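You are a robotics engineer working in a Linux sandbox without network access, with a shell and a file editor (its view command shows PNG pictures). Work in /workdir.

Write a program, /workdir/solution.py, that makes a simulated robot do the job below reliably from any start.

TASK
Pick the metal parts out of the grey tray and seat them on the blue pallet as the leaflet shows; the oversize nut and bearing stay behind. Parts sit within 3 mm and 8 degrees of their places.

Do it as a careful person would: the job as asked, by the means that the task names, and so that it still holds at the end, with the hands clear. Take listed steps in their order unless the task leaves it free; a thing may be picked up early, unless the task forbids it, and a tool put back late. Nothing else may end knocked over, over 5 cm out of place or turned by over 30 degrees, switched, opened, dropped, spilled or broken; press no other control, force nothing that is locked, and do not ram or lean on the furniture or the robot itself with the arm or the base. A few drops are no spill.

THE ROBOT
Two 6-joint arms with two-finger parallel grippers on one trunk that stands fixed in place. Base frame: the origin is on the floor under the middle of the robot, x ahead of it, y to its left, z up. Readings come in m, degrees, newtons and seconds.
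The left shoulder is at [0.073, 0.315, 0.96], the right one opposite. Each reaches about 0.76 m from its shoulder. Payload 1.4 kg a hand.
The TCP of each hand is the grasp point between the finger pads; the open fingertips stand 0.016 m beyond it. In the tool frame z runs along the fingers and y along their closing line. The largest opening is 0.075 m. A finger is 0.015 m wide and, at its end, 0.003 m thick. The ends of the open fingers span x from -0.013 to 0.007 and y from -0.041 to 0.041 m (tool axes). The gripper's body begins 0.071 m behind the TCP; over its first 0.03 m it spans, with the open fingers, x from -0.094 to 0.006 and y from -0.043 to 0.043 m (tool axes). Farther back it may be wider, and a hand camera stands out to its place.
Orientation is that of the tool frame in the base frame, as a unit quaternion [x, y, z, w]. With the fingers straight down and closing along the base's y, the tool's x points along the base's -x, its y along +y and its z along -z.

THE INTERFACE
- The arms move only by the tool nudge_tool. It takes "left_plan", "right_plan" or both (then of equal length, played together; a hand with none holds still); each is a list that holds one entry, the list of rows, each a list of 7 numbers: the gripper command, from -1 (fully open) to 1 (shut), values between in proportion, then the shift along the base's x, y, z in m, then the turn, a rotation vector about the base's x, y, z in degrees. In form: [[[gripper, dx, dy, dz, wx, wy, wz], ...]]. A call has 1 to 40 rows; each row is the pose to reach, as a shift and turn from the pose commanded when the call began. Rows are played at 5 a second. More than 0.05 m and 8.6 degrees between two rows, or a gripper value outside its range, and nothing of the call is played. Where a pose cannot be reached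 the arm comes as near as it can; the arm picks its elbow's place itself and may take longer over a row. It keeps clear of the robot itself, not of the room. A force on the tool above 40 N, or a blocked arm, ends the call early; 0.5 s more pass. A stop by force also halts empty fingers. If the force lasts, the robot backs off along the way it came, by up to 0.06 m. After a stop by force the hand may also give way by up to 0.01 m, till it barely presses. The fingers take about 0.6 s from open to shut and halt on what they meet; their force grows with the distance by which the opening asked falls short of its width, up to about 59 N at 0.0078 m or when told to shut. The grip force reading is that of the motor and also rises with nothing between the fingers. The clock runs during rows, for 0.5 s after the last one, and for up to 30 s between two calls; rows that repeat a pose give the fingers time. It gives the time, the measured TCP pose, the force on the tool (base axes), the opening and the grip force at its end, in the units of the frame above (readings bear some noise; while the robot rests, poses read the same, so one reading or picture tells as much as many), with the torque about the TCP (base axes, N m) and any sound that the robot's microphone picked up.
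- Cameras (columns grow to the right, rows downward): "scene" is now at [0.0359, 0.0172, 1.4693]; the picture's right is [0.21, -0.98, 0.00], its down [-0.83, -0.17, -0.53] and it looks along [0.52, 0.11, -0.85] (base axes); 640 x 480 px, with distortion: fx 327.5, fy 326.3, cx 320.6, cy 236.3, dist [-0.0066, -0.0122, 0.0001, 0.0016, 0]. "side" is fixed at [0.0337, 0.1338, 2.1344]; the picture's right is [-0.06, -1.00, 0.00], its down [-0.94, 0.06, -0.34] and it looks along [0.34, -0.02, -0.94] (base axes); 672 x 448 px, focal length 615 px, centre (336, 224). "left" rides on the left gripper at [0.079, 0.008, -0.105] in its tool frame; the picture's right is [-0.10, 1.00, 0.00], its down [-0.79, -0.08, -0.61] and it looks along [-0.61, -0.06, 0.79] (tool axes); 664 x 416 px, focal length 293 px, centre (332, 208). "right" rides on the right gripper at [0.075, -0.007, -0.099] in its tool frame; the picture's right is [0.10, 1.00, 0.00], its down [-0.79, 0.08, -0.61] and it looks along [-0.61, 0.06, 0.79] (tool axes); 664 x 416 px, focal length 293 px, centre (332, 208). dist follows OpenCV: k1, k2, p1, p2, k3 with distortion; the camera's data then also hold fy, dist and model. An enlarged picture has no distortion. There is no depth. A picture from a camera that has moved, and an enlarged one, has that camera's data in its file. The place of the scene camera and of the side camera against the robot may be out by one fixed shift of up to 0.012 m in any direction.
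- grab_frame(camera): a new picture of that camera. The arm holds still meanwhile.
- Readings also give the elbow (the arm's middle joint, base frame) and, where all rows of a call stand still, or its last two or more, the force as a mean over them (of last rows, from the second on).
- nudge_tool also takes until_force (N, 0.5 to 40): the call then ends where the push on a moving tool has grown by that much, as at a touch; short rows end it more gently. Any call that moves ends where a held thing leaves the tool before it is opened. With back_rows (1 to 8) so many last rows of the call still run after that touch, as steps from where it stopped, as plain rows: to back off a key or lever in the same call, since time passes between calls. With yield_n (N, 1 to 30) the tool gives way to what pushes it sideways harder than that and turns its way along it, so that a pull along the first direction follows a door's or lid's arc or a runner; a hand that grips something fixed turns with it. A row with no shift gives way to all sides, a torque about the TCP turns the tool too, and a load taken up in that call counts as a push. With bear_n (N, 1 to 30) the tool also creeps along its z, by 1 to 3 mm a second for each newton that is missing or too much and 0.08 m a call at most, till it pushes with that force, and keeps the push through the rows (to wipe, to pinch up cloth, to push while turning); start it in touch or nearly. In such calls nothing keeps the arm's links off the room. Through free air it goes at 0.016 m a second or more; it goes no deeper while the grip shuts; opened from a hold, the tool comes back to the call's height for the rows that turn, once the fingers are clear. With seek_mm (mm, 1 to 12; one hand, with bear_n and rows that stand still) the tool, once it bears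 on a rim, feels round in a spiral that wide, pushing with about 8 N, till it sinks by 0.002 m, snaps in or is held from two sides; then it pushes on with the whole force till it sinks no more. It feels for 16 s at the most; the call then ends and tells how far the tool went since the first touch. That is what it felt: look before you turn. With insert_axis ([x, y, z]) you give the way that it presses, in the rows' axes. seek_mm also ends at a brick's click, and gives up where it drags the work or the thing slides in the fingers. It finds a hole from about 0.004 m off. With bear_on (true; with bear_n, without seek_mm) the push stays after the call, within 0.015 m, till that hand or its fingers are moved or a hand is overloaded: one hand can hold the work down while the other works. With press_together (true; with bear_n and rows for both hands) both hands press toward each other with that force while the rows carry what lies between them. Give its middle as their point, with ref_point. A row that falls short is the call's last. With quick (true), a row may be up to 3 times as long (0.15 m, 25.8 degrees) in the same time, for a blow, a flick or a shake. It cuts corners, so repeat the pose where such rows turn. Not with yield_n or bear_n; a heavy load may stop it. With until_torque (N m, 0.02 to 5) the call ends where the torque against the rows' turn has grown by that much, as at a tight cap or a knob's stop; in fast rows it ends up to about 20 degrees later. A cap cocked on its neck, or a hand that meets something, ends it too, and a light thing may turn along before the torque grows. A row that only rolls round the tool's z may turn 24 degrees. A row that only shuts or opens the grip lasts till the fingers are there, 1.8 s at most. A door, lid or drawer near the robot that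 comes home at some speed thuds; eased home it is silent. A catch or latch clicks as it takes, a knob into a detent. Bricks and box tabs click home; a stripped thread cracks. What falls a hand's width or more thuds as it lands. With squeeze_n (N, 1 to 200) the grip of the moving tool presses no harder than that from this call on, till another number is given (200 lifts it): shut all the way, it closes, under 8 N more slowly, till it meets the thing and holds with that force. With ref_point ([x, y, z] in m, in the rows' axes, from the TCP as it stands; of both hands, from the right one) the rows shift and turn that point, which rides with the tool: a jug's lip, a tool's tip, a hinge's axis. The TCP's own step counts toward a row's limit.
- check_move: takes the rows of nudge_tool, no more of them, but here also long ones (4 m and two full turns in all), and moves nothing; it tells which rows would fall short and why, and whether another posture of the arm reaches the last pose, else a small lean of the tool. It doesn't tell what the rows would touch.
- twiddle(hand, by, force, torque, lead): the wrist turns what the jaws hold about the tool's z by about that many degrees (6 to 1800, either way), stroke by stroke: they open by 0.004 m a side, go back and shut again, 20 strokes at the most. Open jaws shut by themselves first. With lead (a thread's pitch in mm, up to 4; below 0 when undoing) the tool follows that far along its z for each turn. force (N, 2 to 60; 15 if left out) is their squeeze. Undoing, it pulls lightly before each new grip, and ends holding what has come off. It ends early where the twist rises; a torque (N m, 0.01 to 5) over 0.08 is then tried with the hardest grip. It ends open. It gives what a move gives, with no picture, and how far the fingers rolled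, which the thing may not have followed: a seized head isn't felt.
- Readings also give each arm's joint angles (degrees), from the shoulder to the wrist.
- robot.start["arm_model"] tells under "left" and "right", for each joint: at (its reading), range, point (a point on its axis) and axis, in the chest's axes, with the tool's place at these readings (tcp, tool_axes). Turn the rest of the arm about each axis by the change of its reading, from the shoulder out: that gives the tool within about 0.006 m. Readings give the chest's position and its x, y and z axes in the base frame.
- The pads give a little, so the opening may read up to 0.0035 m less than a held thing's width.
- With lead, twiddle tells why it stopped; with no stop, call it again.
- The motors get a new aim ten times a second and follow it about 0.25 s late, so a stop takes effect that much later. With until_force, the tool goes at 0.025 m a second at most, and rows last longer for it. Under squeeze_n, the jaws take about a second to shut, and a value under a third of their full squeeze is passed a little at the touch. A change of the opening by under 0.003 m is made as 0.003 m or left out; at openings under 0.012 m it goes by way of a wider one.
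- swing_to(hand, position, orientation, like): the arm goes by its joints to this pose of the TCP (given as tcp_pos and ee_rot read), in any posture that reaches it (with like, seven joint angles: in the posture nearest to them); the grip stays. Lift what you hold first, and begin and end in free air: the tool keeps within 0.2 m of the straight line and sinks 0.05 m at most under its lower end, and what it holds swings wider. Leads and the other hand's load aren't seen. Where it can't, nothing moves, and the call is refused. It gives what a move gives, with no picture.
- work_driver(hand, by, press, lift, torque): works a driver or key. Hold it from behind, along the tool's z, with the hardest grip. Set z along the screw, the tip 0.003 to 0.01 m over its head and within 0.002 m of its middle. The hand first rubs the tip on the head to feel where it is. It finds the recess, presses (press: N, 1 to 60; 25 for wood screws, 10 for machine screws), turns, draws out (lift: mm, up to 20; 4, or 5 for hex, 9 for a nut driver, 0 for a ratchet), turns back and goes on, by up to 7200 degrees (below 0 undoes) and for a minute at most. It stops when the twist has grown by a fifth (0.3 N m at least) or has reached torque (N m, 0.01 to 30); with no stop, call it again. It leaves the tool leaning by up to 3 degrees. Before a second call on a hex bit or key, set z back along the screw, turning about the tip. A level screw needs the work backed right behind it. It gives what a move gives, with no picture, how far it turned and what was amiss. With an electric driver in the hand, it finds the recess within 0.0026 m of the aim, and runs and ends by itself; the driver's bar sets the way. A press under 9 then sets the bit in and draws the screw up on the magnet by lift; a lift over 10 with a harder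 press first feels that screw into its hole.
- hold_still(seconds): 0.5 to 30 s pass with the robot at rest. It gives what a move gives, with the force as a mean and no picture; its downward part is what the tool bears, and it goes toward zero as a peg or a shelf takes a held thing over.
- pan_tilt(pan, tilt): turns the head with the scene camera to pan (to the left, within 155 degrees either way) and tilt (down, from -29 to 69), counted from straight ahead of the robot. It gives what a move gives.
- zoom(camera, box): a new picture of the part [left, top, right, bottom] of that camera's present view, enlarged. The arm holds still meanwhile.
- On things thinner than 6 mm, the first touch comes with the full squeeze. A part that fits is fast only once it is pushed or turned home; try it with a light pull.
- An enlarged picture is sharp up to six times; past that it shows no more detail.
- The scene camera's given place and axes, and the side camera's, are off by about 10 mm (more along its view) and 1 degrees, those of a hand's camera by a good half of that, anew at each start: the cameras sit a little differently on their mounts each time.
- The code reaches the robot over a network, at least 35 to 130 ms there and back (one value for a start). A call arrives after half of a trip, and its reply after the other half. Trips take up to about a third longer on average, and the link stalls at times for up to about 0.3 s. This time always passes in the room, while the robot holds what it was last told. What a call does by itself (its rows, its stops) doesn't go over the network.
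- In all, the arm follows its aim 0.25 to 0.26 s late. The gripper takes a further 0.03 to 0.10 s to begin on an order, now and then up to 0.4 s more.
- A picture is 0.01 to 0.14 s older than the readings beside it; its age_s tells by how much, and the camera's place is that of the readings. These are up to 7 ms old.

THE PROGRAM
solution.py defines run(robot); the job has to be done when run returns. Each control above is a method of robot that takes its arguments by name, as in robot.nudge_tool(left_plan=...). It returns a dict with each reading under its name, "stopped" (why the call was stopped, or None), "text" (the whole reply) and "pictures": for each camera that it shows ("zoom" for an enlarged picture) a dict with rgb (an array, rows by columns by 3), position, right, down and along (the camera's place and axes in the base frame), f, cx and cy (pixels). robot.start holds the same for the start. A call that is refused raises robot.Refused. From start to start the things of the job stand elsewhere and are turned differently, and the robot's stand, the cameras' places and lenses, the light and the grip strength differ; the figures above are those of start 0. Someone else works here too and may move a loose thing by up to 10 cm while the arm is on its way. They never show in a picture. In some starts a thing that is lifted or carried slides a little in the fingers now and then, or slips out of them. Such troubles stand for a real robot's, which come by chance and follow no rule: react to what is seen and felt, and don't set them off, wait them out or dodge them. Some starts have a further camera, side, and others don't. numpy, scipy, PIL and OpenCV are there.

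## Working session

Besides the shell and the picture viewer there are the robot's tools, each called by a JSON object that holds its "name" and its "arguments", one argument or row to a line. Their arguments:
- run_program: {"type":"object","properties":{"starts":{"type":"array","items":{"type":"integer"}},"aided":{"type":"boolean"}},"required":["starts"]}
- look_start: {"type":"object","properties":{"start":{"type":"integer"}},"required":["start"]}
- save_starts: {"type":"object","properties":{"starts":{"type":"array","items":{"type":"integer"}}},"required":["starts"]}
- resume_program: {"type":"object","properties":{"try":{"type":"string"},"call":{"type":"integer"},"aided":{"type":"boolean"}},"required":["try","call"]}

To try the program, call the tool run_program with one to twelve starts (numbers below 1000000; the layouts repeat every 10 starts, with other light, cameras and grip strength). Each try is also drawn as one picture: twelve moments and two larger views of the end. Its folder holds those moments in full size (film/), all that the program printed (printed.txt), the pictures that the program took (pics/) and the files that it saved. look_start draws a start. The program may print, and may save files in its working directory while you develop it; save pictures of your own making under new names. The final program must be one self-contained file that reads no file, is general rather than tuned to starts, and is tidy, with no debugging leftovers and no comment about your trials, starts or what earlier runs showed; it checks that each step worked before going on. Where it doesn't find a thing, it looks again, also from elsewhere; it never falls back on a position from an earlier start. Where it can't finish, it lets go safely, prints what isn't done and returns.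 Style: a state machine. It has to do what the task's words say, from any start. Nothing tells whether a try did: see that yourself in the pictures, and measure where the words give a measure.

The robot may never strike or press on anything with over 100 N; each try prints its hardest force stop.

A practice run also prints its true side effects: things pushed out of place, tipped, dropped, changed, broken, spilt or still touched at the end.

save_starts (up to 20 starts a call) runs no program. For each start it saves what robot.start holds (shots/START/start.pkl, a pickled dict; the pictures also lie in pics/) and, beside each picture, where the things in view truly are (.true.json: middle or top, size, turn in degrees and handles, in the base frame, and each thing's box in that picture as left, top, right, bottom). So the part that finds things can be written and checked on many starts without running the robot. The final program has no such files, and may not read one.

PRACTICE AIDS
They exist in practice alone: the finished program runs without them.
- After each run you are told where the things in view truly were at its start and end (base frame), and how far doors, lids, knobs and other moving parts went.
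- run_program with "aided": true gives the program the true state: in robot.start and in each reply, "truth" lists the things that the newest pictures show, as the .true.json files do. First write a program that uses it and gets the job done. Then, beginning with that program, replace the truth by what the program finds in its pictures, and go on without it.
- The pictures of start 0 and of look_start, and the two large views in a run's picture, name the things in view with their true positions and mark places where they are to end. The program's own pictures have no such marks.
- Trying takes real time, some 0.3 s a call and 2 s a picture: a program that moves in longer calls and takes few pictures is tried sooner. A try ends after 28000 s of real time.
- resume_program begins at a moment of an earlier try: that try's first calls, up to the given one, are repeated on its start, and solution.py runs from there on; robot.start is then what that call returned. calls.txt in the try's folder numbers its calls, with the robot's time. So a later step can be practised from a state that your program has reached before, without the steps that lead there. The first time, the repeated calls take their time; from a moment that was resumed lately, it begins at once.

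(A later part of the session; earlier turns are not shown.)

```bash
cd /workdir/dev; cat find.py
```

```text
# ---------------------------------------------------------------- finding things in pictures

def disc(radius):
    return cv2.getStructuringElement(cv2.MORPH_ELLIPSE, (2 * int(round(radius)) + 1,) * 2)


def opened(mask, radius):
    return cv2.morphologyEx(mask.astype(np.uint8), cv2.MORPH_OPEN, disc(radius)).astype(bool)


def colours(view):
    return cv2.GaussianBlur(view.rgb, (0, 0), 1).transpose(2, 0, 1)


def tint(view):
    """Each pixel's colour, whatever its brightness: the logarithms of red and green over blue."""
    light = np.log(view.smooth(1.0) + 0.004)
    return light[..., :2] - light[..., 2:]


def blue_mask(view):
    red, green, blue = colours(view)
    return (blue - red > np.maximum(0.42 * blue, 0.15)) & (blue > green)


def warm_mask(view, least=0.6):
    """Bronze, brass and the red seal."""
    red, _, blue = colours(view)
    return (red - blue > least * red) & (red > 0.15)


def wood_mask(view, wood):
    """The pixels that have the table's colour, lit or in shade."""
    red, green = (tint(view) - np.log(wood[:2] / wood[2])).transpose(2, 0, 1)
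    return (np.abs(red) < 0.45) & (np.abs(green - 0.55 * red) < 0.16) & (view.smooth(1.0)[..., 0] > 0.25 * wood[0])


def patches(mask, scale, least=70e-6):
    """The mask's patches of at least that area (square metres), largest first; scale is in pixels per metre."""
    mask = cv2.morphologyEx(opened(mask, 1.1 * MM * scale).astype(np.uint8), cv2.MORPH_CLOSE, disc(3 * MM * scale))
    _, labels, stats, _ = cv2.connectedComponentsWithStats(mask)
    areas = stats[1:, cv2.CC_STAT_AREA]
    return [labels == label + 1 for label in np.argsort(-areas) if areas[label] > least * scale ** 2]


def footprint(view, patch, height):
    """The middle, the long side and the heading of a patch that lies at this height."""
    flat = view.on_plane(np.argwhere(patch)[:, ::-1], height)[:, :2]
    middle, sides, angle = cv2.minAreaRect(flat.astype(np.float32))
    return np.array([*middle, height]), sorted(sides), (angle + (90 if sides[1] > sides[0] else 0)) * DEG


def pallet_guesses(view, height=None):
    """Rough poses of the pallet, from the largest blue patches; without a height, their size tells how far off they are."""
    eye = view.frame[:3, 3]
    for patch in patches(blue_mask(view), 1 / MM)[:3]:
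        middle, sides, yaw = footprint(view, patch, eye[2] - 1)
        drop = (Pallet.LENGTH + Pallet.WIDTH + 0.012) / sum(sides) if height is None else eye[2] - height
        yield pose(rot(yaw * Z), eye + drop * (middle - eye))


def tray_guesses(view, height, wood):
    """Rough poses of the tray: a bright rim with dark inside it and the table round it."""
    cell, xs, ys = 6 * MM, np.arange(0.0, 1.1, 6 * MM), np.arange(-0.9, 0.9, 6 * MM)
    pixels = view.pixels(grid(xs, ys, [height])).reshape(len(xs), len(ys), 2).astype(np.float32)
    bright = np.log(view.sample(pixels, 1.0).mean(-1) + 0.01)
    table = cv2.remap(wood_mask(view, wood).astype(np.float32), pixels[..., 0], pixels[..., 1], cv2.INTER_NEAREST)
    found = []
    for yaw in np.arange(-90, 90, 3) * DEG:
        local = np.abs(grid(span(0.3, cell), span(0.3, cell), [0]) @ rot(yaw * Z))[:, :2]
        beyond = (local - np.array(Tray.OUTER) / 2).max(1).reshape(len(span(0.3, cell)), -1)
        rim, inside, round_it = (band / band.sum() for band in (
            (beyond > -0.014) & (beyond < 0), (beyond > -0.04) & (beyond < -0.016), (beyond > 0.003) & (beyond < 0.03)))
        score = cv2.filter2D(bright, -1, rim - inside) + cv2.filter2D(table, -1, round_it - rim - inside)
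        row, column = np.unravel_index(score.argmax(), score.shape)
        found.append((score.max(), pose(rot(yaw * Z), [xs[row], ys[column], height])))
    scores, frames = (np.array(column) for column in zip(*found))
    yield from distinct(frames, scores, 3, 0.03, 0.2)


def fit_large(model, view, starts, covariance, prior=None):
    """The best fit of the pallet, the tray or a group from these rough poses."""
    fits = [fit_edges(model, view, start, covariance, [9, 6, 4, 3, 2, 1.5, 1, 0.8], prior) for start in starts]
    return max(fits, key=lambda fit: fit.count)


class Group:
    """Several things as one model with this frame."""

    def __init__(self, things, frame):
        self.frame = frame
        self.members = [(thing, inv(frame) @ thing.frame) for thing in things]

    def edges(self, eye):
        edges = Edges()
        for thing, frame in self.members:
            own, axes = thing.edges(apply(inv(frame), eye)), frame[:3, :3].T
            edges.add(apply(frame, own.points), own.along @ axes, own.out @ axes, own.look, own.seen, own.weight)
        edges.done()
        for thing, frame in self.members:
            if isinstance(thing, Tray):
                edges.seen = edges.seen & ~thing.hides(apply(inv(frame), edges.points), apply(inv(frame), eye))
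        return edges


def sight(group, view, tool, reach):
    """Fits a group in the picture of a hand's camera, whose line of sight may be off by reach (degrees)."""
    eye, axes = view.frame[:3, 3], view.frame[:3, :3]
    turns = axes @ rot(grid(span(reach, 1), span(reach, 1), span(reach / 2, 4)) * DEG) @ axes.T
    nearer = np.outer(span(reach * 4 * MM, 0.012), -Z)
    frames = (pose(turns, eye + nearer[:, None]) @ pose(shift=-eye) @ group.frame).reshape(-1, 4, 4)
    starts = [group.frame, *distinct(frames, rank(group, view, frames, 3 * MM), 3, 0.01, 0.05)]
    covariance = hinged(inv(group.frame) @ tool, [reach * 2.5 * MM] * 3 + [reach / 4 * DEG] * 3)
    return fit_large(group, view, starts, covariance, group.frame)


def head_surplus(frame, view, odd):
    """How much wider a screw in this pose looks at its head than at its tip, in a map of what is not the ground."""
    across = span(11 * MM, 0.5 * MM)[:, None] * unit(np.cross(Z, apply(inv(frame), view.frame[:3, 3])))
    widths = []
    for height in (50 * MM, 6 * MM):
        points = apply(frame, (height + span(3 * MM, MM))[:, None, None] * Z + across)
        if view.hides(points.reshape(-1, 3)).any():
            return 6 * MM
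        section = cv2.remap(odd, view.pixels(points).astype(np.float32), None, cv2.INTER_LINEAR).mean(0)
        widths.append((2 * section > section.max() + min(section[0], section[-1])).sum() * 0.5 * MM)
    return widths[0] - widths[1]


def fit_gleam(part, view, reach, turn):
    """Fits a lying screw, seen from the side. Its outline mirrors the ground, so the band along its top has to tell."""
    light = view.smooth(1.0) + 0.004
    near = view.silhouette(part.middle + circle(0.045, 8)[0])
    if not near.any():
        return Fit(part.frame)
    change = np.log(light / np.median(light[near], 0))
    odd = np.clip(np.maximum(np.abs(change[..., 2] - change[..., 0]) / 0.7, change.mean(-1) / 1.4), 0, 1)
    fit = Fit(part.frame)
    for reach, step, turns in ((reach, 1.5 * MM, span(turn, 5 * DEG)), (1.5 * MM, 0.3 * MM, span(4 * DEG, DEG))):
        blurred = cv2.GaussianBlur(odd, (0, 0), max(0.5, (step / 2 + 0.3 * MM) * view.scale(part.middle)))
        start = fit.frame
        centre = apply(start, part.kind.middle)
        shifts = pose(shift=grid(span(reach, step), span(reach, step), [0]) + centre)
        for angle in turns:
            frames = shifts @ pose(rot(angle * Z)) @ pose(shift=-centre) @ start
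            frame, means = frames[len(frames) // 2], []
            for points in part.kind.shape.gleam(apply(inv(frame), view.frame[:3, 3]), part.up):
                pixels = view.pixels(apply(frames, points[~view.hides(apply(frame, points))])).astype(np.float32)
                means.append(cv2.remap(blurred, pixels, None, cv2.INTER_LINEAR).sum(1) / len(points) if pixels.size else 0)
            scores = np.broadcast_to(means[0] - means[1], len(frames))
            if scores.max() > fit.share:
                fit = Fit(frames[scores.argmax()], scores.max())
    return Fit(fit.frame, fit.share * np.interp(head_surplus(fit.frame, view, odd) / MM, [-4, 3], [0.4, 1]))


def refit(part, view, reach, turn=0.0, sink=0.7 * MM):
    """The best fit of a part within a reach (m) and a turn of its supposed pose."""
    lying, long = abs(part.up[2]) < 0.9, part.kind.name == "screw"
    if lying and long and facing(part.middle, part.frame[:3, 2], view.frame[:3, 3]) < 0.72:
        return fit_gleam(part, view, reach, turn)
    turns = span(turn, (5 if long else 10) * DEG) if part.kind.sides or lying else [0.0]
    covariance = spread(part.up, 5 * MM, 4 * MM if part.propped else sink, 0.3, 0.2 if part.propped else 0.01)
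    fits = [fit_edges(part, view, start, covariance, [2.5, 1.5, 1])
            for start in search(part, view, part.frame, part.middle, reach, 2 * MM, turns, 2 + long)]
    return max(fits, key=lambda fit: fit.count, default=Fit(part.frame))


def colour_match(kind, view, mask):
    """How well the colour under a mask suits a kind, from 0 to 1."""
    warm = warm_mask(view, 0.42 if kind.hue else 0.6) & mask
    if warm.sum() < 0.15 * mask.sum():
        return 1.0 if kind.hue is None else 0.3
    red, green, _ = colours(view)
    return 0.3 + 0.7 * math.exp(-((np.median(green[warm] / red[warm]) - (kind.hue or 2)) / 0.2) ** 2)


def explain(view, patch, ground, kind, tip):
    """The scores and poses with which a part of this kind, at this tip, explains a patch of the picture."""
    middle, sides, heading = footprint(view, patch, ground.height + 10 * MM)
    size, match = max(2 * kind.shape.radius, kind.shape.height), colour_match(kind, view, patch)
    if not 0.6 * size < sides[1] < size + 0.04 or match < 0.4:
        return
    light, upright, propped = np.sqrt(view.smooth(1.0).max(-1)) * patch, abs(math.cos(tip)) > 0.9, tip not in kind.rests
    turn = 10 * DEG if size > 0.05 else 30 * DEG if upright else 90 * DEG
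    yaws = np.arange(0, 360, 60 if propped and size < 0.05 else 360 if upright and not propped else 180) * DEG
    for yaw in heading + yaws + (kind.name == "screw") * math.pi / 2:
        part = Part(kind, kind.resting(tip, yaw, middle - 10 * MM * Z), ground, propped=propped)
        eye = view.frame[:3, 3]
        part.frame[:2, 3] += ((eye - middle) * (part.middle[2] - middle[2]) / (eye[2] - middle[2]))[:2]
        fit = refit(part, view, 10 * MM, turn)
        part.frame = fit.frame
        cover = part.cover(view, 0.5 * MM)
        explained, filled = light[cover].sum() / light.sum(), patch[cover].sum() / max(cover.sum(), 1)
        score = match * fit.share * explained ** 2 * min(1, 2 * filled) * (0.8 if propped else 1)
        if DEBUG: note('identify', kind.name, view, part, fit, np.array([match, explained, filled, score, tip / DEG]))
        yield score, part


def identify(view, patch, ground, kinds):
    """The best score for a patch of the picture, and the part that has it: as it usually rests, else otherwise, else aslant."""
    found = [(0.0, None)]
    for tips in (lambda kind: kind.rests[:1], lambda kind: kind.rests[1:], lambda kind: kind.leans):
        if max(score for score, _ in found) < 0.55:
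            found += [pair for kind in kinds for tip in tips(kind) for pair in explain(view, patch, ground, kind, tip)]
    return max(found, key=lambda pair: pair[0])


class Ground:
    """A level face that parts can rest on; things(view) masks what on it is not the face itself."""

    def __init__(self, name, things):
        self.name, self.things, self.height = name, things, None


class Scene:
    """What is known of the table and the things on it, in the head camera's levelled frame."""

    def __init__(self, head):
        self.head, self.pallet, self.tray = head, Pallet(), Tray()
        self.grounds = Ground("tray", self.on_foam), Ground("pallet", self.on_deck), Ground("table", self.on_table)
        self.foam, self.deck, self.table = self.grounds
        self.parts, self.lumps, self.hands = [], [], []
        self.wood = self.outline = self.bare = self.tall = self.held = None

    def survey(self, hands, held=None):
        """Looks at everything anew; hands are the outlines of the parked grippers. Tells whether it found enough."""
        whole, self.hands, self.held = self.head.look(), hands, held
        if self.wood is None and not self.find_level(whole):
            return False
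        if not (self.locate(self.pallet, pallet_guesses(whole, self.deck.height), *self.pallet.seated())
                and self.locate(self.tray, tray_guesses(whole, self.table.height + Tray.HEIGHT, self.wood))):
            return False
        for seat in self.pallet.seats:
            seat.filled = seat.filled and (self.sits(seat, self.pallet.view) or self.sits(seat))
        self.map_table(whole)
        self.find_parts()
        return True

    def find_level(self, whole):
        """Levels the head camera by the tray's rim, and learns the table's height and colour."""
        for pallet in pallet_guesses(whole):
            box = apply(pallet, self.pallet.box)
            wood = np.median(whole.smooth(1.0)[whole.silhouette(box, 0.04) & ~whole.silhouette(box, 0.01)], 0) + 0.004
            for guess in tray_guesses(whole, pallet[2, 3] - Pallet.HEIGHT + Tray.HEIGHT, wood):
                view = self.head.look(apply(guess, self.tray.box * [1.1, 1.1, 1]))
                fit, covariance = Fit(guess), spread(Z, 0.03, 0.03, 0.1, 0.1)
                for _ in range(2):
                    shifts = np.outer([0, -0.025, 0.025, -0.05, 0.05], fit.frame[:3, 3] - view.frame[:3, 3])
                    fit = fit_large(self.tray, view, pose(shift=shifts) @ fit.frame, covariance)
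                if DEBUG: note('locate', 'level', view, self.tray, fit)
                if fit.share > 0.8:
                    self.wood, self.tray.frame = wood, self.head.level(fit.frame)
                    self.table.height = self.tray.frame[2, 3] - Tray.HEIGHT
                    self.foam.height, self.deck.height = self.tray.frame[2, 3] - Tray.DEPTH, self.table.height + Pallet.HEIGHT
                    return True
        return False

    def locate(self, thing, guesses, *riders):
        """Finds the pallet or the tray, with what rides on it: where it was, or else near one of the guesses."""
        model, best, view = Group([thing, *riders], thing.frame) if riders else thing, Fit(None, 0.5), None
        for guess in itertools.chain([] if thing.frame is None else [thing.frame], guesses):
            close = self.head.look(apply(guess, thing.box * [1.1, 1.1, 1]))
            starts = [guess] if guess is thing.frame else [guess, guess @ pose(rot(math.pi * Z))]
            for _ in range(2):
                fit = fit_large(model, close, starts, spread(Z, 0.03, 0.02 * MM, 0.1, 0.0002))
                starts = [raised(levelled(fit.frame), guess[2, 3] - fit.frame[2, 3])]
            if DEBUG: note('locate', type(thing).__name__, close, model, fit)
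            if fit.share > best.share:
                best, view = Fit(starts[0], fit.share), close
            if best.share > 0.64:
                break
        if view:
            thing.frame, thing.view = best.frame, view
        return view is not None

    def sits(self, seat, view=None):
        """Whether a picture, or else a close-up, shows the seat's part where and as it has to be."""
        part, shape = self.pallet.part_in(seat), seat.kind.shape
        view = view or self.head.closeup(part.middle)
        fit = fit_edges(part, view, part.frame, spread(Z, 2 * MM, 1 * MM, 0.06, 0.03), [2.5, 1.5, 1])
        found, wanted = (apply(frame, shape.hull[shape.hull[:, 2] > shape.height - 1.5 * MM]) for frame in (fit.frame, part.frame))
        off, top = length(view.pixels(found) - view.pixels(wanted)).max() / view.scale(part.middle), view.silhouette(wanted)
        if DEBUG: note('sits', seat.kind.name, view, part, fit, off * 1e3, blue_mask(view)[top].mean())
        return fit.share > 0.4 and off < 2.2 * MM and blue_mask(view)[top].sum() < 0.4 * top.sum()

    def landmarks(self):
        """All that has sure edges, which a loose screw has not."""
        return [self.pallet, self.tray, *self.pallet.seated(), *(part for part in self.parts if part.kind.name != "screw")]

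    def fixtures(self, view, margin):
        """A mask of the tray and of the pallet with all that can stand on it."""
        pallet = self.pallet.box + np.outer(self.pallet.box[:, 2] == 0, 0.015 * Z)
        return np.any([view.silhouette(apply(self.tray.frame, self.tray.box), margin),
                       view.silhouette(apply(self.pallet.frame, pallet), margin),
                       *(part.cover(view, margin) for part in self.pallet.seated())], 0)

    def grippers(self, view):
        return np.any([view.silhouette(hand, 0.04) for hand in self.hands], 0)

    def map_table(self, whole):
        """Finds the table's outline, its bare places, and what stands tall on it."""
        fixtures = self.fixtures(whole, 6 * MM)
        wood = wood_mask(whole, self.wood)
        top = patches(opened(wood, 2) | fixtures, 1 / MM)[0]
        self.outline = whole.on_plane(cv2.convexHull(np.argwhere(top & wood)[:, ::-1])[:, 0], self.table.height)
        other = whole.silhouette(self.outline) & ~top & ~self.grippers(whole)
        self.bare, self.tall = top & wood & ~fixtures, opened(other, 0.04 * whole.scale(self.pallet.frame[:3, 3]))
        self.tall = cv2.dilate(self.tall.astype(np.uint8), disc(12)).astype(bool) & other

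    def on_foam(self, view):
        region = view.silhouette(self.tray.outline(Tray.FOAM, Tray.DEPTH, -3 * MM))
        region &= view.silhouette(self.tray.outline(Tray.INNER, 0, -2 * MM))
        light = view.smooth(1.5).max(-1)
        return region & ((light > 2.6 * np.median(light[region]) + 0.004) | warm_mask(view)) if region.any() else region

    def on_deck(self, view):
        region = view.silhouette(apply(self.pallet.frame, self.pallet.box * [0.98, 0.97, 0]))
        for hull in self.pallet.features():
            region &= ~view.silhouette(hull, 1.5 * MM)
        return region & ~blue_mask(view)

    def on_table(self, view):
        region = view.silhouette(self.outline - 0.015 * unit(self.outline - self.outline.mean(0)))
        region &= ~self.fixtures(view, 3 * MM) & ~self.grippers(view)
        return region & ~wood_mask(view, np.median(view.smooth(1.0)[region], 0) + 0.004) if region.any() else region

    def missing(self):
        """The kinds of which fewer parts are known than the kit has."""
        known = [part.kind for part in self.parts + self.pallet.seated() + [self.held] if part]
        return [kind for kind in KINDS.values() if known.count(kind) < kind.count]

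    def still_there(self, part):
        views = {self.foam: self.tray.view, self.deck: self.pallet.view}
        view = views.get(part.ground) or self.head.closeup(part.middle)
        fit = refit(part, view, 8 * MM, 10 * DEG)
        part.frame = fit.frame
        cover = part.cover(view)
        things = part.ground.things(view) & cover
        if DEBUG: note('still', part.kind.name, view, part, fit, things.sum() / cover.sum())
        return fit.share > 0.4 and things.sum() > 0.2 * cover.sum() and colour_match(part.kind, view, things) > 0.4

    def find_parts(self):
        self.parts, self.lumps = [part for part in self.parts if not part.doubted and self.still_there(part)], []
        for ground, view in zip(self.grounds, (self.tray.view, self.pallet.view, self.head.whole)):
            if self.missing():
                self.lumps += self.sweep(ground, view, self.head.closeup)
        for seat in self.pallet.seats:
            if not seat.filled and seat.kind in self.missing():
                seat.filled = self.sits(seat, self.pallet.view)
        for kind, under in itertools.product(self.missing(), self.parts):
            if kind in self.missing() and under.kind.can_bear(kind):
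                self.look_on_top(under, kind)

    def look_on_top(self, under, kind):
        """Adds a part of this kind if one lies on top of another part."""
        view, top = self.head.closeup(under.middle), apply(under.frame, under.kind.shape.hull)[:, 2].max()
        part = Part(kind, kind.resting(0.0, 0.0, np.r_[under.middle[:2], top]), under.ground)
        fit = refit(part, view, under.kind.shape.radius, 90 * DEG)
        part.frame, part.propped = fit.frame, True
        if DEBUG and fit.share > .45: log('  on top', kind.name, under.kind.name, round(fit.share, 2))
        if fit.share > 0.65 and colour_match(kind, view, part.cover(view)) > 0.4:
            self.parts.append(part)

    def strays(self, ground, view):
        """The patches on a ground that neither a known part nor the camera's own hand explains."""
        mask = ground.things(view)
        for part in self.parts:
            mask &= ~part.cover(view, 2.5 * MM)
        mask[mask] = ~view.hides(view.on_plane(np.argwhere(mask)[:, ::-1], ground.height))
        return patches(mask, view.scale(view.on_plane(view.size / 2, ground.height)))

    def sweep(self, ground, view, closeup):
        """Takes a close look at each stray patch on a ground, and adds the missing parts; gives the other lumps."""
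        found, lumps = [], []
        for patch in self.strays(ground, view):
            middle, sides, _ = footprint(view, patch, ground.height + 10 * MM)
            if sides[1] > 0.12 or sides[0] < 6 * MM or any(length(part.middle - middle) < 0.02 for part in self.parts):
                continue
            close = closeup(middle)
            near = close.silhouette(middle + circle(sides[1] / 2, 8)[0])
            sharp = max(self.strays(ground, close), key=lambda mask: (mask & near).sum(), default=~near)
            score, part = identify(close, sharp, ground, self.missing()) if (sharp & near).any() else (0.0, None)
            found.append((score, part, (middle, sides[1] / 2)))
        for score, part, lump in sorted(found, key=lambda item: -item[0]):
            if DEBUG and (score < .55 or abs(part.up[2] - math.cos(part.kind.rests[0])) > .1): log('  swept', ground.name, part and (part.kind.name, round(math.degrees(math.acos(np.clip(part.up[2], -1, 1))))), round(score, 2), lump[0] * 1e3)
            if score < 0.3 or part.kind not in self.missing():
                lumps.append(lump)
            elif all(length(other.middle - part.middle) > 0.012 for other in self.parts):
                self.parts.append(part)
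        return lumps
```

```bash
cd /workdir/dev; cat plan.py
```

```text
# ---------------------------------------------------------------- room for the hands

SAG = 18 * MM


def hand_points(arm, opening):
    """Points on the fingers, the gripper's body and the camera, in the tool's frame."""
    points = []
    for z in np.array([16, 10, 3, -5, -13, -21, -30, -40, -54]) * MM:
        xs = np.linspace(finger_back(z), 0.007, int((0.007 - finger_back(z)) / 0.011) + 2)
        points.append(grid(xs, np.outer([-1, 1], opening / 2 + np.array([0, finger_thickness(z)])).ravel(), [z]))
    body = grid(np.linspace(-0.094, 0.006, 8), np.linspace(-0.052, 0.052, 8), [-0.065])
    wall = body[(np.abs(body[:, 0] + 0.044) > 0.049) | (np.abs(body[:, 1]) > 0.051)]
    lens = arm.mount[:3, 3]
    points += [body, *(wall - back * Z for back in (0.03, 0.065, 0.11)),
               apply(arm.mount, grid(*[[-0.014, 0, 0.014]] * 2, [0.002, -0.026])),
               np.linspace(lens, [0, lens[1], -0.12], 6)[1:]]
    return np.vstack(points)


class Relief:
    """The heights of all that stands on the table, widened by several margins."""

    CELL, CORNER, SHAPE = 2 * MM, np.array([0.0, -0.8]), (450, 800)
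    MARGINS = np.array([2, 4, 6, 10, 14, 24, 44]) * MM

    def __init__(self, scene, without=()):
        table, pallet, tray, whole = scene.table.height, scene.pallet, scene.tray, scene.head.whole
        self.places = grid(*(np.arange(count) for count in self.SHAPE)).reshape(*self.SHAPE, 2) * self.CELL + self.CORNER
        pixels = whole.pixels(np.dstack([self.places, np.full(self.SHAPE, table)])).astype(np.float32)
        self.bare, tall, top = (cv2.remap(mask.astype(np.uint8), pixels, None, cv2.INTER_NEAREST)
                                for mask in (scene.bare, scene.tall, whole.silhouette(scene.outline)))
        self.inland = cv2.distanceTransform(top, cv2.DIST_L2, 3) * self.CELL
        self.heights = (table + 0.3 * tall).astype(np.float32)
        self.paint(tray.outline(Tray.OUTER), tray.frame[2, 3])
        self.paint(tray.outline(Tray.FOAM), scene.foam.height, 1)
        self.paint(apply(pallet.frame, pallet.box), scene.deck.height)
        for seat in pallet.seats:
            if seat.pin and seat not in without:
                self.paint(apply(pallet.frame, seat.middle + circle(seat.pin[0], 12)[0]), scene.deck.height + seat.pin[1])
        for middle, radius in scene.lumps:
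            self.paint(middle + circle(radius, 12)[0], middle[2] + 0.02)
        for part in scene.parts + pallet.seated():
            if part not in without:
                for piece in sorted(apply(part.frame, np.array(part.kind.shape.pieces)), key=lambda p: p[:, 2].max()):
                    self.paint(piece, piece[:, 2].max())
        self.widened = np.dstack([cv2.dilate(self.heights, disc(margin / self.CELL)) for margin in self.MARGINS])

    def paint(self, points, height, bare=0):
        outline = cv2.convexHull(np.round((points[:, :2] - self.CORNER)[:, ::-1] / self.CELL * 8).astype(np.int32))
        cv2.fillConvexPoly(self.heights, outline, float(height), cv2.LINE_8, 3)
        cv2.fillConvexPoly(self.bare, outline, bare, cv2.LINE_8, 3)

    def cells(self, places):
        cells = np.clip((places[..., :2] - self.CORNER) / self.CELL + 0.5, 0, np.array(self.SHAPE) - 1).astype(int)
        return cells[..., 0], cells[..., 1]

    def clearance(self, tools, points, landing=False):
        """The margin that points of the tool keep in each pose; when landing, the fingertips need it only sideways."""
        places = apply(tools.astype(np.float32), points)
        above = np.clip((0.01 - points[:, 2:]) / 0.03, 0 if landing else 1, 1) * self.MARGINS
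        clear = (self.widened[self.cells(places)] + above.astype(np.float32) < places[..., 2:]).all(-2)
        return np.r_[0, self.MARGINS][clear.sum(-1)]


def perch(arm, q, height):
    """Readings that raise the tool from these to a height: nearly straight up if the arm can, else by its shoulder."""
    tool = arm.tool(q)
    inward = unit((shoulder(arm.hand) - tool[:3, 3]) * [1, 1, 0])
    tools = pose(shift=np.outer([0, 0.01, 0.02, 0.035, 0.05], inward)) @ raised(tool, max(0, height - tool[2, 3]))
    leaning_back = q - np.outer(np.arange(60) * DEG, [0, 1, 0, 0, 0, 0])
    lifted = leaning_back[np.argmax(arm.tool(leaning_back)[:, 2, 3] >= height)]
    return next((straight for straight in arm.solve(tools) if not np.isnan(straight[0])), lifted)


def route(arm, relief, goal, points, wanted):
    """The stops of the lowest way to these readings that keeps the tool's points clear, and the share of room it lacks."""
    lowest, routes = arm.tool(np.array([arm.q, goal]))[:, 2, 3].min(), []
    for rise in (0, 0.02, 0.04, 0.06, 0.085, 0.11, 0.14, 0.18, 0.24):
        stops = [arm.q, *(perch(arm, end, lowest + rise) for end in (arm.q, goal)), goal]
        way = np.concatenate([np.linspace(a, b, int(np.abs(b - a).max() / 0.03) + 2) for a, b in zip(stops, stops[1:])])
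        tools = arm.tool(way)
        places = apply(tools, points[[0, -1]])
        away = np.minimum(length((places - places[0])[..., :2]).max(1), length((places - places[-1])[..., :2]).max(1))
        need = np.minimum(wanted, 0.5 * away)
        room = relief.clearance(raised(tools, -np.minimum(SAG, 0.3 * away)), points)
        lack = np.maximum(1 - (room + 1e-4) / (need + 1e-4), 0.6 * cramped(arm.hand, way, -0.015) * (away > 0.02)).max()
        routes.append((rise + 100 * lack ** 2, [b for a, b in zip(stops, stops[1:]) if np.abs(b - a).max() > 0.3 * DEG], lack))
    return min(routes, key=lambda entry: entry[0])[1:]


def viewpoints(arm, relief, place, count):
    """Readings from which the hand's camera sees a place: first from high above it, then as unlike as can be."""
    dice = np.random.default_rng(0)
    heading = math.atan2(*(place - shoulder(arm.hand))[1::-1])
    yaw, pitch, roll, far, across, below = dice.uniform([-1.9, -0.3, -0.5, 0.2, -0.35, -0.5], [1.9, 0.3, 0.5, 0.4, 0.35, -0.1],
                                                        (1500, 6)).T
    turn = about(Z, heading) @ about(-Y, pitch + 0.2) @ about(X, roll) @ about(Z, yaw) @ DOWN @ arm.mount[:3, :3]
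    sight = (turn @ unit(np.c_[across, below, 1 + 0 * far])[..., None])[..., 0]
    tools = pose(turn, place - far[:, None] * sight) @ inv(arm.mount)
    qs = arm.solve(tools, 0.08)
    fine = ~np.isnan(qs[:, 0]) & (sight[:, 2] < -0.6) & (tools[:, 2, 3] < place[2] + 0.25)
    fine &= (qs[:, 0] > -0.7) & (tools[:, 1, 3] * SIDE[arm.hand] < 0.2)
    fine[fine] = relief.clearance(raised(tools[fine], -0.03), hand_points(arm, FULL_OPENING)) > 0.04
    qs, steepness = qs[fine], -sight[fine, 2] + tools[fine, 2, 3]
    chosen = [np.argmin(np.abs(qs[:, 5]) + np.abs(qs[:, 4] - math.pi / 2) - 8 * steepness)] if len(qs) else []
    while 0 < len(chosen) < count:
        chosen.append(length((qs[:, None] - qs[chosen]) * [1.5, 1.5, 1.5, 1, 1, 0.5]).min(1).argmax())
    return list(qs[chosen])


# ---------------------------------------------------------------- choosing grips and places

PAD = np.array([-0.0005, 0.0, 0.011])
GAP, LIFT = 6 * MM, 0.026
RELAY, DEAD_END = 3.0, 40.0


class Grip:
    """The tool's pose in a part's frame, the width between the pads, and a cost for being less sure than the best.

    A rough grip only serves to lay the part down in a better way.
    """

    def __init__(self, frame, width, cost=0.0, rough=False, gap=GAP):
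        self.frame, self.width, self.cost, self.rough = frame, width, cost, rough
        self.opening = min(width + 2 * gap, FULL_OPENING)

    def holds(self, opening):
        return (0.45 * self.width if self.rough else self.width - 4 * MM) < opening < self.width + 2.5 * MM


def grips(kind, gap=GAP):
    """The ways to take a part: the pads on its axis, the tool pitched about their closing line."""
    pitches = [0, 12, 22, 32] + ([40, 45, 50, 55, 65, 78, 90, 102, 115, 128] if kind.name == "screw" else [])
    ends = np.array([[0.007, 0, TIP[2]], [finger_back(TIP[2]), 0, TIP[2]]]) - PAD
    for rank_, (turn, width, tip_height) in enumerate(kind.holds):
        for pitch in sorted({side * value for value in pitches for side in (-1, 1)}):
            axes = tool_turn(0, pitch * DEG)
            tips, side = ends @ axes.T, np.sign(pitch)
            back = max(0, (side * tips[:, 0]).max() + 2 * MM - width * MM / 2) if abs(pitch) > 35 else 0
            pad = np.array([-side * back, 0, tip_height * MM - tips[:, 2].min()])
            yield Grip(pose(rot(turn * DEG * Z)) @ pose(axes, pad - axes @ PAD), width * MM,
                       3.0 * rank_ + 2.0 * (-48 < pitch < -35) + 6.0 * (gap < GAP), gap=gap)


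def rough_grips(part):
    """The ways to take a part just as it lies: over its middle, closing along one of its axes."""
    hull = apply(part.frame, part.kind.shape.hull)
    pad = np.r_[part.middle[:2], max(part.middle[2], hull[:, 2].min() + 9 * MM)]
    for rank_, line in enumerate(part.frame[:3, :3].T):
        if abs(line[2]) < 0.2:
            for turn, pitch, gap in itertools.product((-90, 90), (0, -17, 17, -33, 33, -46, 46), (GAP, GAP / 2)):
                axes = tool_turn(math.atan2(line[1], line[0]) + turn * DEG, pitch * DEG)
                yield Grip(inv(part.frame) @ pose(axes, pad - axes @ PAD), np.ptp(hull @ axes[:, 1]),
                           bool(rank_) + 8.0 * (gap < GAP), True, gap)


class Move:
    """An arm's pose for taking a part or for putting it down, with the part's pose and the cost of all that follows."""

    def __init__(self, cost=math.inf, arm=None, grip=None, frame=None, seat=None):
        self.cost, self.arm, self.grip, self.frame, self.seat = cost, arm, grip, frame, seat

    @property
    def tool(self):
        return self.frame @ self.grip.frame

    def is_like(self, other):
        return self.arm is other.arm and length(step_between(self.tool, other.tool)[3:]) < 20 * DEG


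class Planner:
    """Finds the easiest way to bring one part to its seat: at once, or by way of bare places.

    With dice it varies its choices. With away_from, another part, it only lays the part aside, well away from that one.
    """

    def __init__(self, arms, scene, part, seat, dice=None, away_from=None):
        self.arms, self.scene, self.part, self.seat, self.dice, self.away_from = arms, scene, part, seat, dice, away_from
        self.relief = Relief(scene, (part, seat))
        self.grips = list(grips(part.kind))

    def efforts(self, arm, grip, frames):
        """For each pose of the part, the least effort of holding it there, and the look-alike pose that it takes."""
        turns = self.part.kind.turns
        rises = (frames[:, 2, :3] @ (turns @ grip.frame)[:, :3, :3]).transpose(1, 0, 2)
        index = np.nonzero((rises[..., 2] < -0.5) & (np.abs(rises[..., 1]) < 0.13))
        tools = frames[index[0]] @ (turns @ grip.frame)[index[1]]
        q = np.stack([arm.solve(tools, 0.04), arm.solve(raised(tools, LIFT), 0.015)])
        fine = ~np.isnan(q).any((0, 2))
        index, q, tools = tuple(column[fine] for column in index), q[1, fine], tools[fine]
        room = self.relief.clearance(tools, hand_points(arm, grip.opening), landing=True)
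        strain = ((q[:, 4] - math.pi / 2) / 1.2) ** 2 + (q[:, 5] / 2.4) ** 4 + 3 * np.maximum(0.8 - q[:, 2], 0)
        costs = np.full(rises.shape[:2], math.inf)
        costs[index] = (np.where(room > 0, np.interp(room / MM, [2, 4, 6, 10, 14], [10, 3, 1.2, 0.3, 0]), math.inf)
                        + strain + 6 * (1 + tools[:, 2, 2]))
        if self.dice:
            costs += self.dice.uniform(0, 1.5) + self.dice.uniform(0, 1.0, costs.shape)
        return costs.min(1), frames @ turns[costs.argmin(1)]

    def seating(self, arm, grip):
        costs, frames = self.efforts(arm, grip, raised(self.scene.pallet.frame @ self.seat.frame, [2 * MM]))
        return Move(costs[0], arm, grip, raised(frames[0], -2 * MM), self.seat)

    def bare_poses(self, tip):
        """Poses of the part at this tip on the bare places that the arms reach, and costs for being near the table's edge."""
        kind, relief = self.part.kind, self.relief
        free = cv2.erode(relief.bare, disc(0.02 / relief.CELL)).astype(bool) & (relief.widened[..., 4] < relief.heights + MM)
        places = np.dstack([relief.places, relief.heights])[::12, ::12][free[::12, ::12]]
        reaches = np.array([length(places[:, :2] - shoulder(arm.hand)[:2]) for arm in self.arms])
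        places = places[(reaches.min(0) < 0.55) & (reaches.max(0) < 0.8)]
        if self.away_from:
            places = places[length(places - self.away_from.middle) > 0.1]
        yaws = np.arange(0, 360, 20) if tip else np.arange(0, 360 / (kind.sides or 24), 15)
        frames = kind.resting(tip, yaws * DEG, places[:, None]).reshape(-1, 4, 4)
        frames = frames[free[relief.cells(apply(frames, kind.shape.hull[::3]))].all(1)]
        return frames, np.interp(relief.inland[relief.cells(frames[:, :3, 3])], [0.03, 0.09], [3, 0])

    def spots(self):
        """Poses of the part on bare places, and the cost of bringing it from each to its seat."""
        frames, risks = self.bare_poses(self.part.kind.rests[0])
        holds = list(itertools.product(self.arms, self.grips))
        efforts = np.array([self.efforts(arm, grip, frames)[0] + grip.cost for arm, grip in holds])
        held = np.array([self.seating(arm, grip).cost for arm, grip in holds])
        for _ in range(3):
            lying = (efforts + held[:, None]).min(0) + RELAY + risks
            held = np.minimum(held, (efforts + lying).min(1, initial=math.inf))
        return frames, np.minimum(lying, DEAD_END)

    def righting(self, arm, grip):
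        """Where to let go of a roughly held part: so near to its usual rest that it settles that way, or else turned round."""
        for tip in np.array([0, 15, 30, 40, 50, 90, 105, 120, 135, 180]) * DEG:
            frames, risks = self.bare_poses(self.part.kind.rests[0] + tip)
            costs, frames = self.efforts(arm, grip, frames)
            costs = costs + 2 * risks + 2 * RELAY * (frames[:, 2, 3] < self.scene.foam.height - 0.01) + 5 * tip
            costs += (tip > 60 * DEG) * (2 + 2 * frames[:, :3, 2] @ self.part.frame[:3, 2])
            if costs.min(initial=math.inf) < math.inf:
                return Move(costs.min(), arm, grip, frames[costs.argmin()])
        return Move()

    def placing(self, arm, grip, to_seat=True):
        """Where the part goes next when this arm holds it so."""
        if grip.rough:
            return self.righting(arm, grip)
        direct = self.seating(arm, grip) if to_seat and not self.away_from else Move()
        if direct.cost < RELAY + 1 or not len(self.spots[0]):
            return direct
        frames, onward = self.spots
        costs, frames = self.efforts(arm, grip, frames)
        best = (costs + onward).argmin()
        return min(direct, Move(costs[best] + onward[best], arm, grip, frames[best]), key=lambda move: move.cost)

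    def taking(self, rough=False, misses=()):
        """Which arm takes the part, and how; if rough, by the makeshift grips. It shuns ways like those that missed."""
        moves, ways = [], [*rough_grips(self.part), *grips(self.part.kind, GAP / 2)] if rough else self.grips
        for arm, grip in itertools.product(self.arms, ways):
            costs, frames = self.efforts(arm, grip, self.part.frame[None])
            move = Move(costs[0] + grip.cost, arm, grip, frames[0])
            move.cost += 1.5 * sum(move.is_like(miss) for miss in misses)
            moves.append(move)
        best = Move()
        for move in sorted(moves, key=lambda move: move.cost):
            if move.cost < best.cost:
                move.cost += self.placing(move.arm, move.grip).cost
                best = min(best, move, key=lambda move: move.cost)
        return best
```

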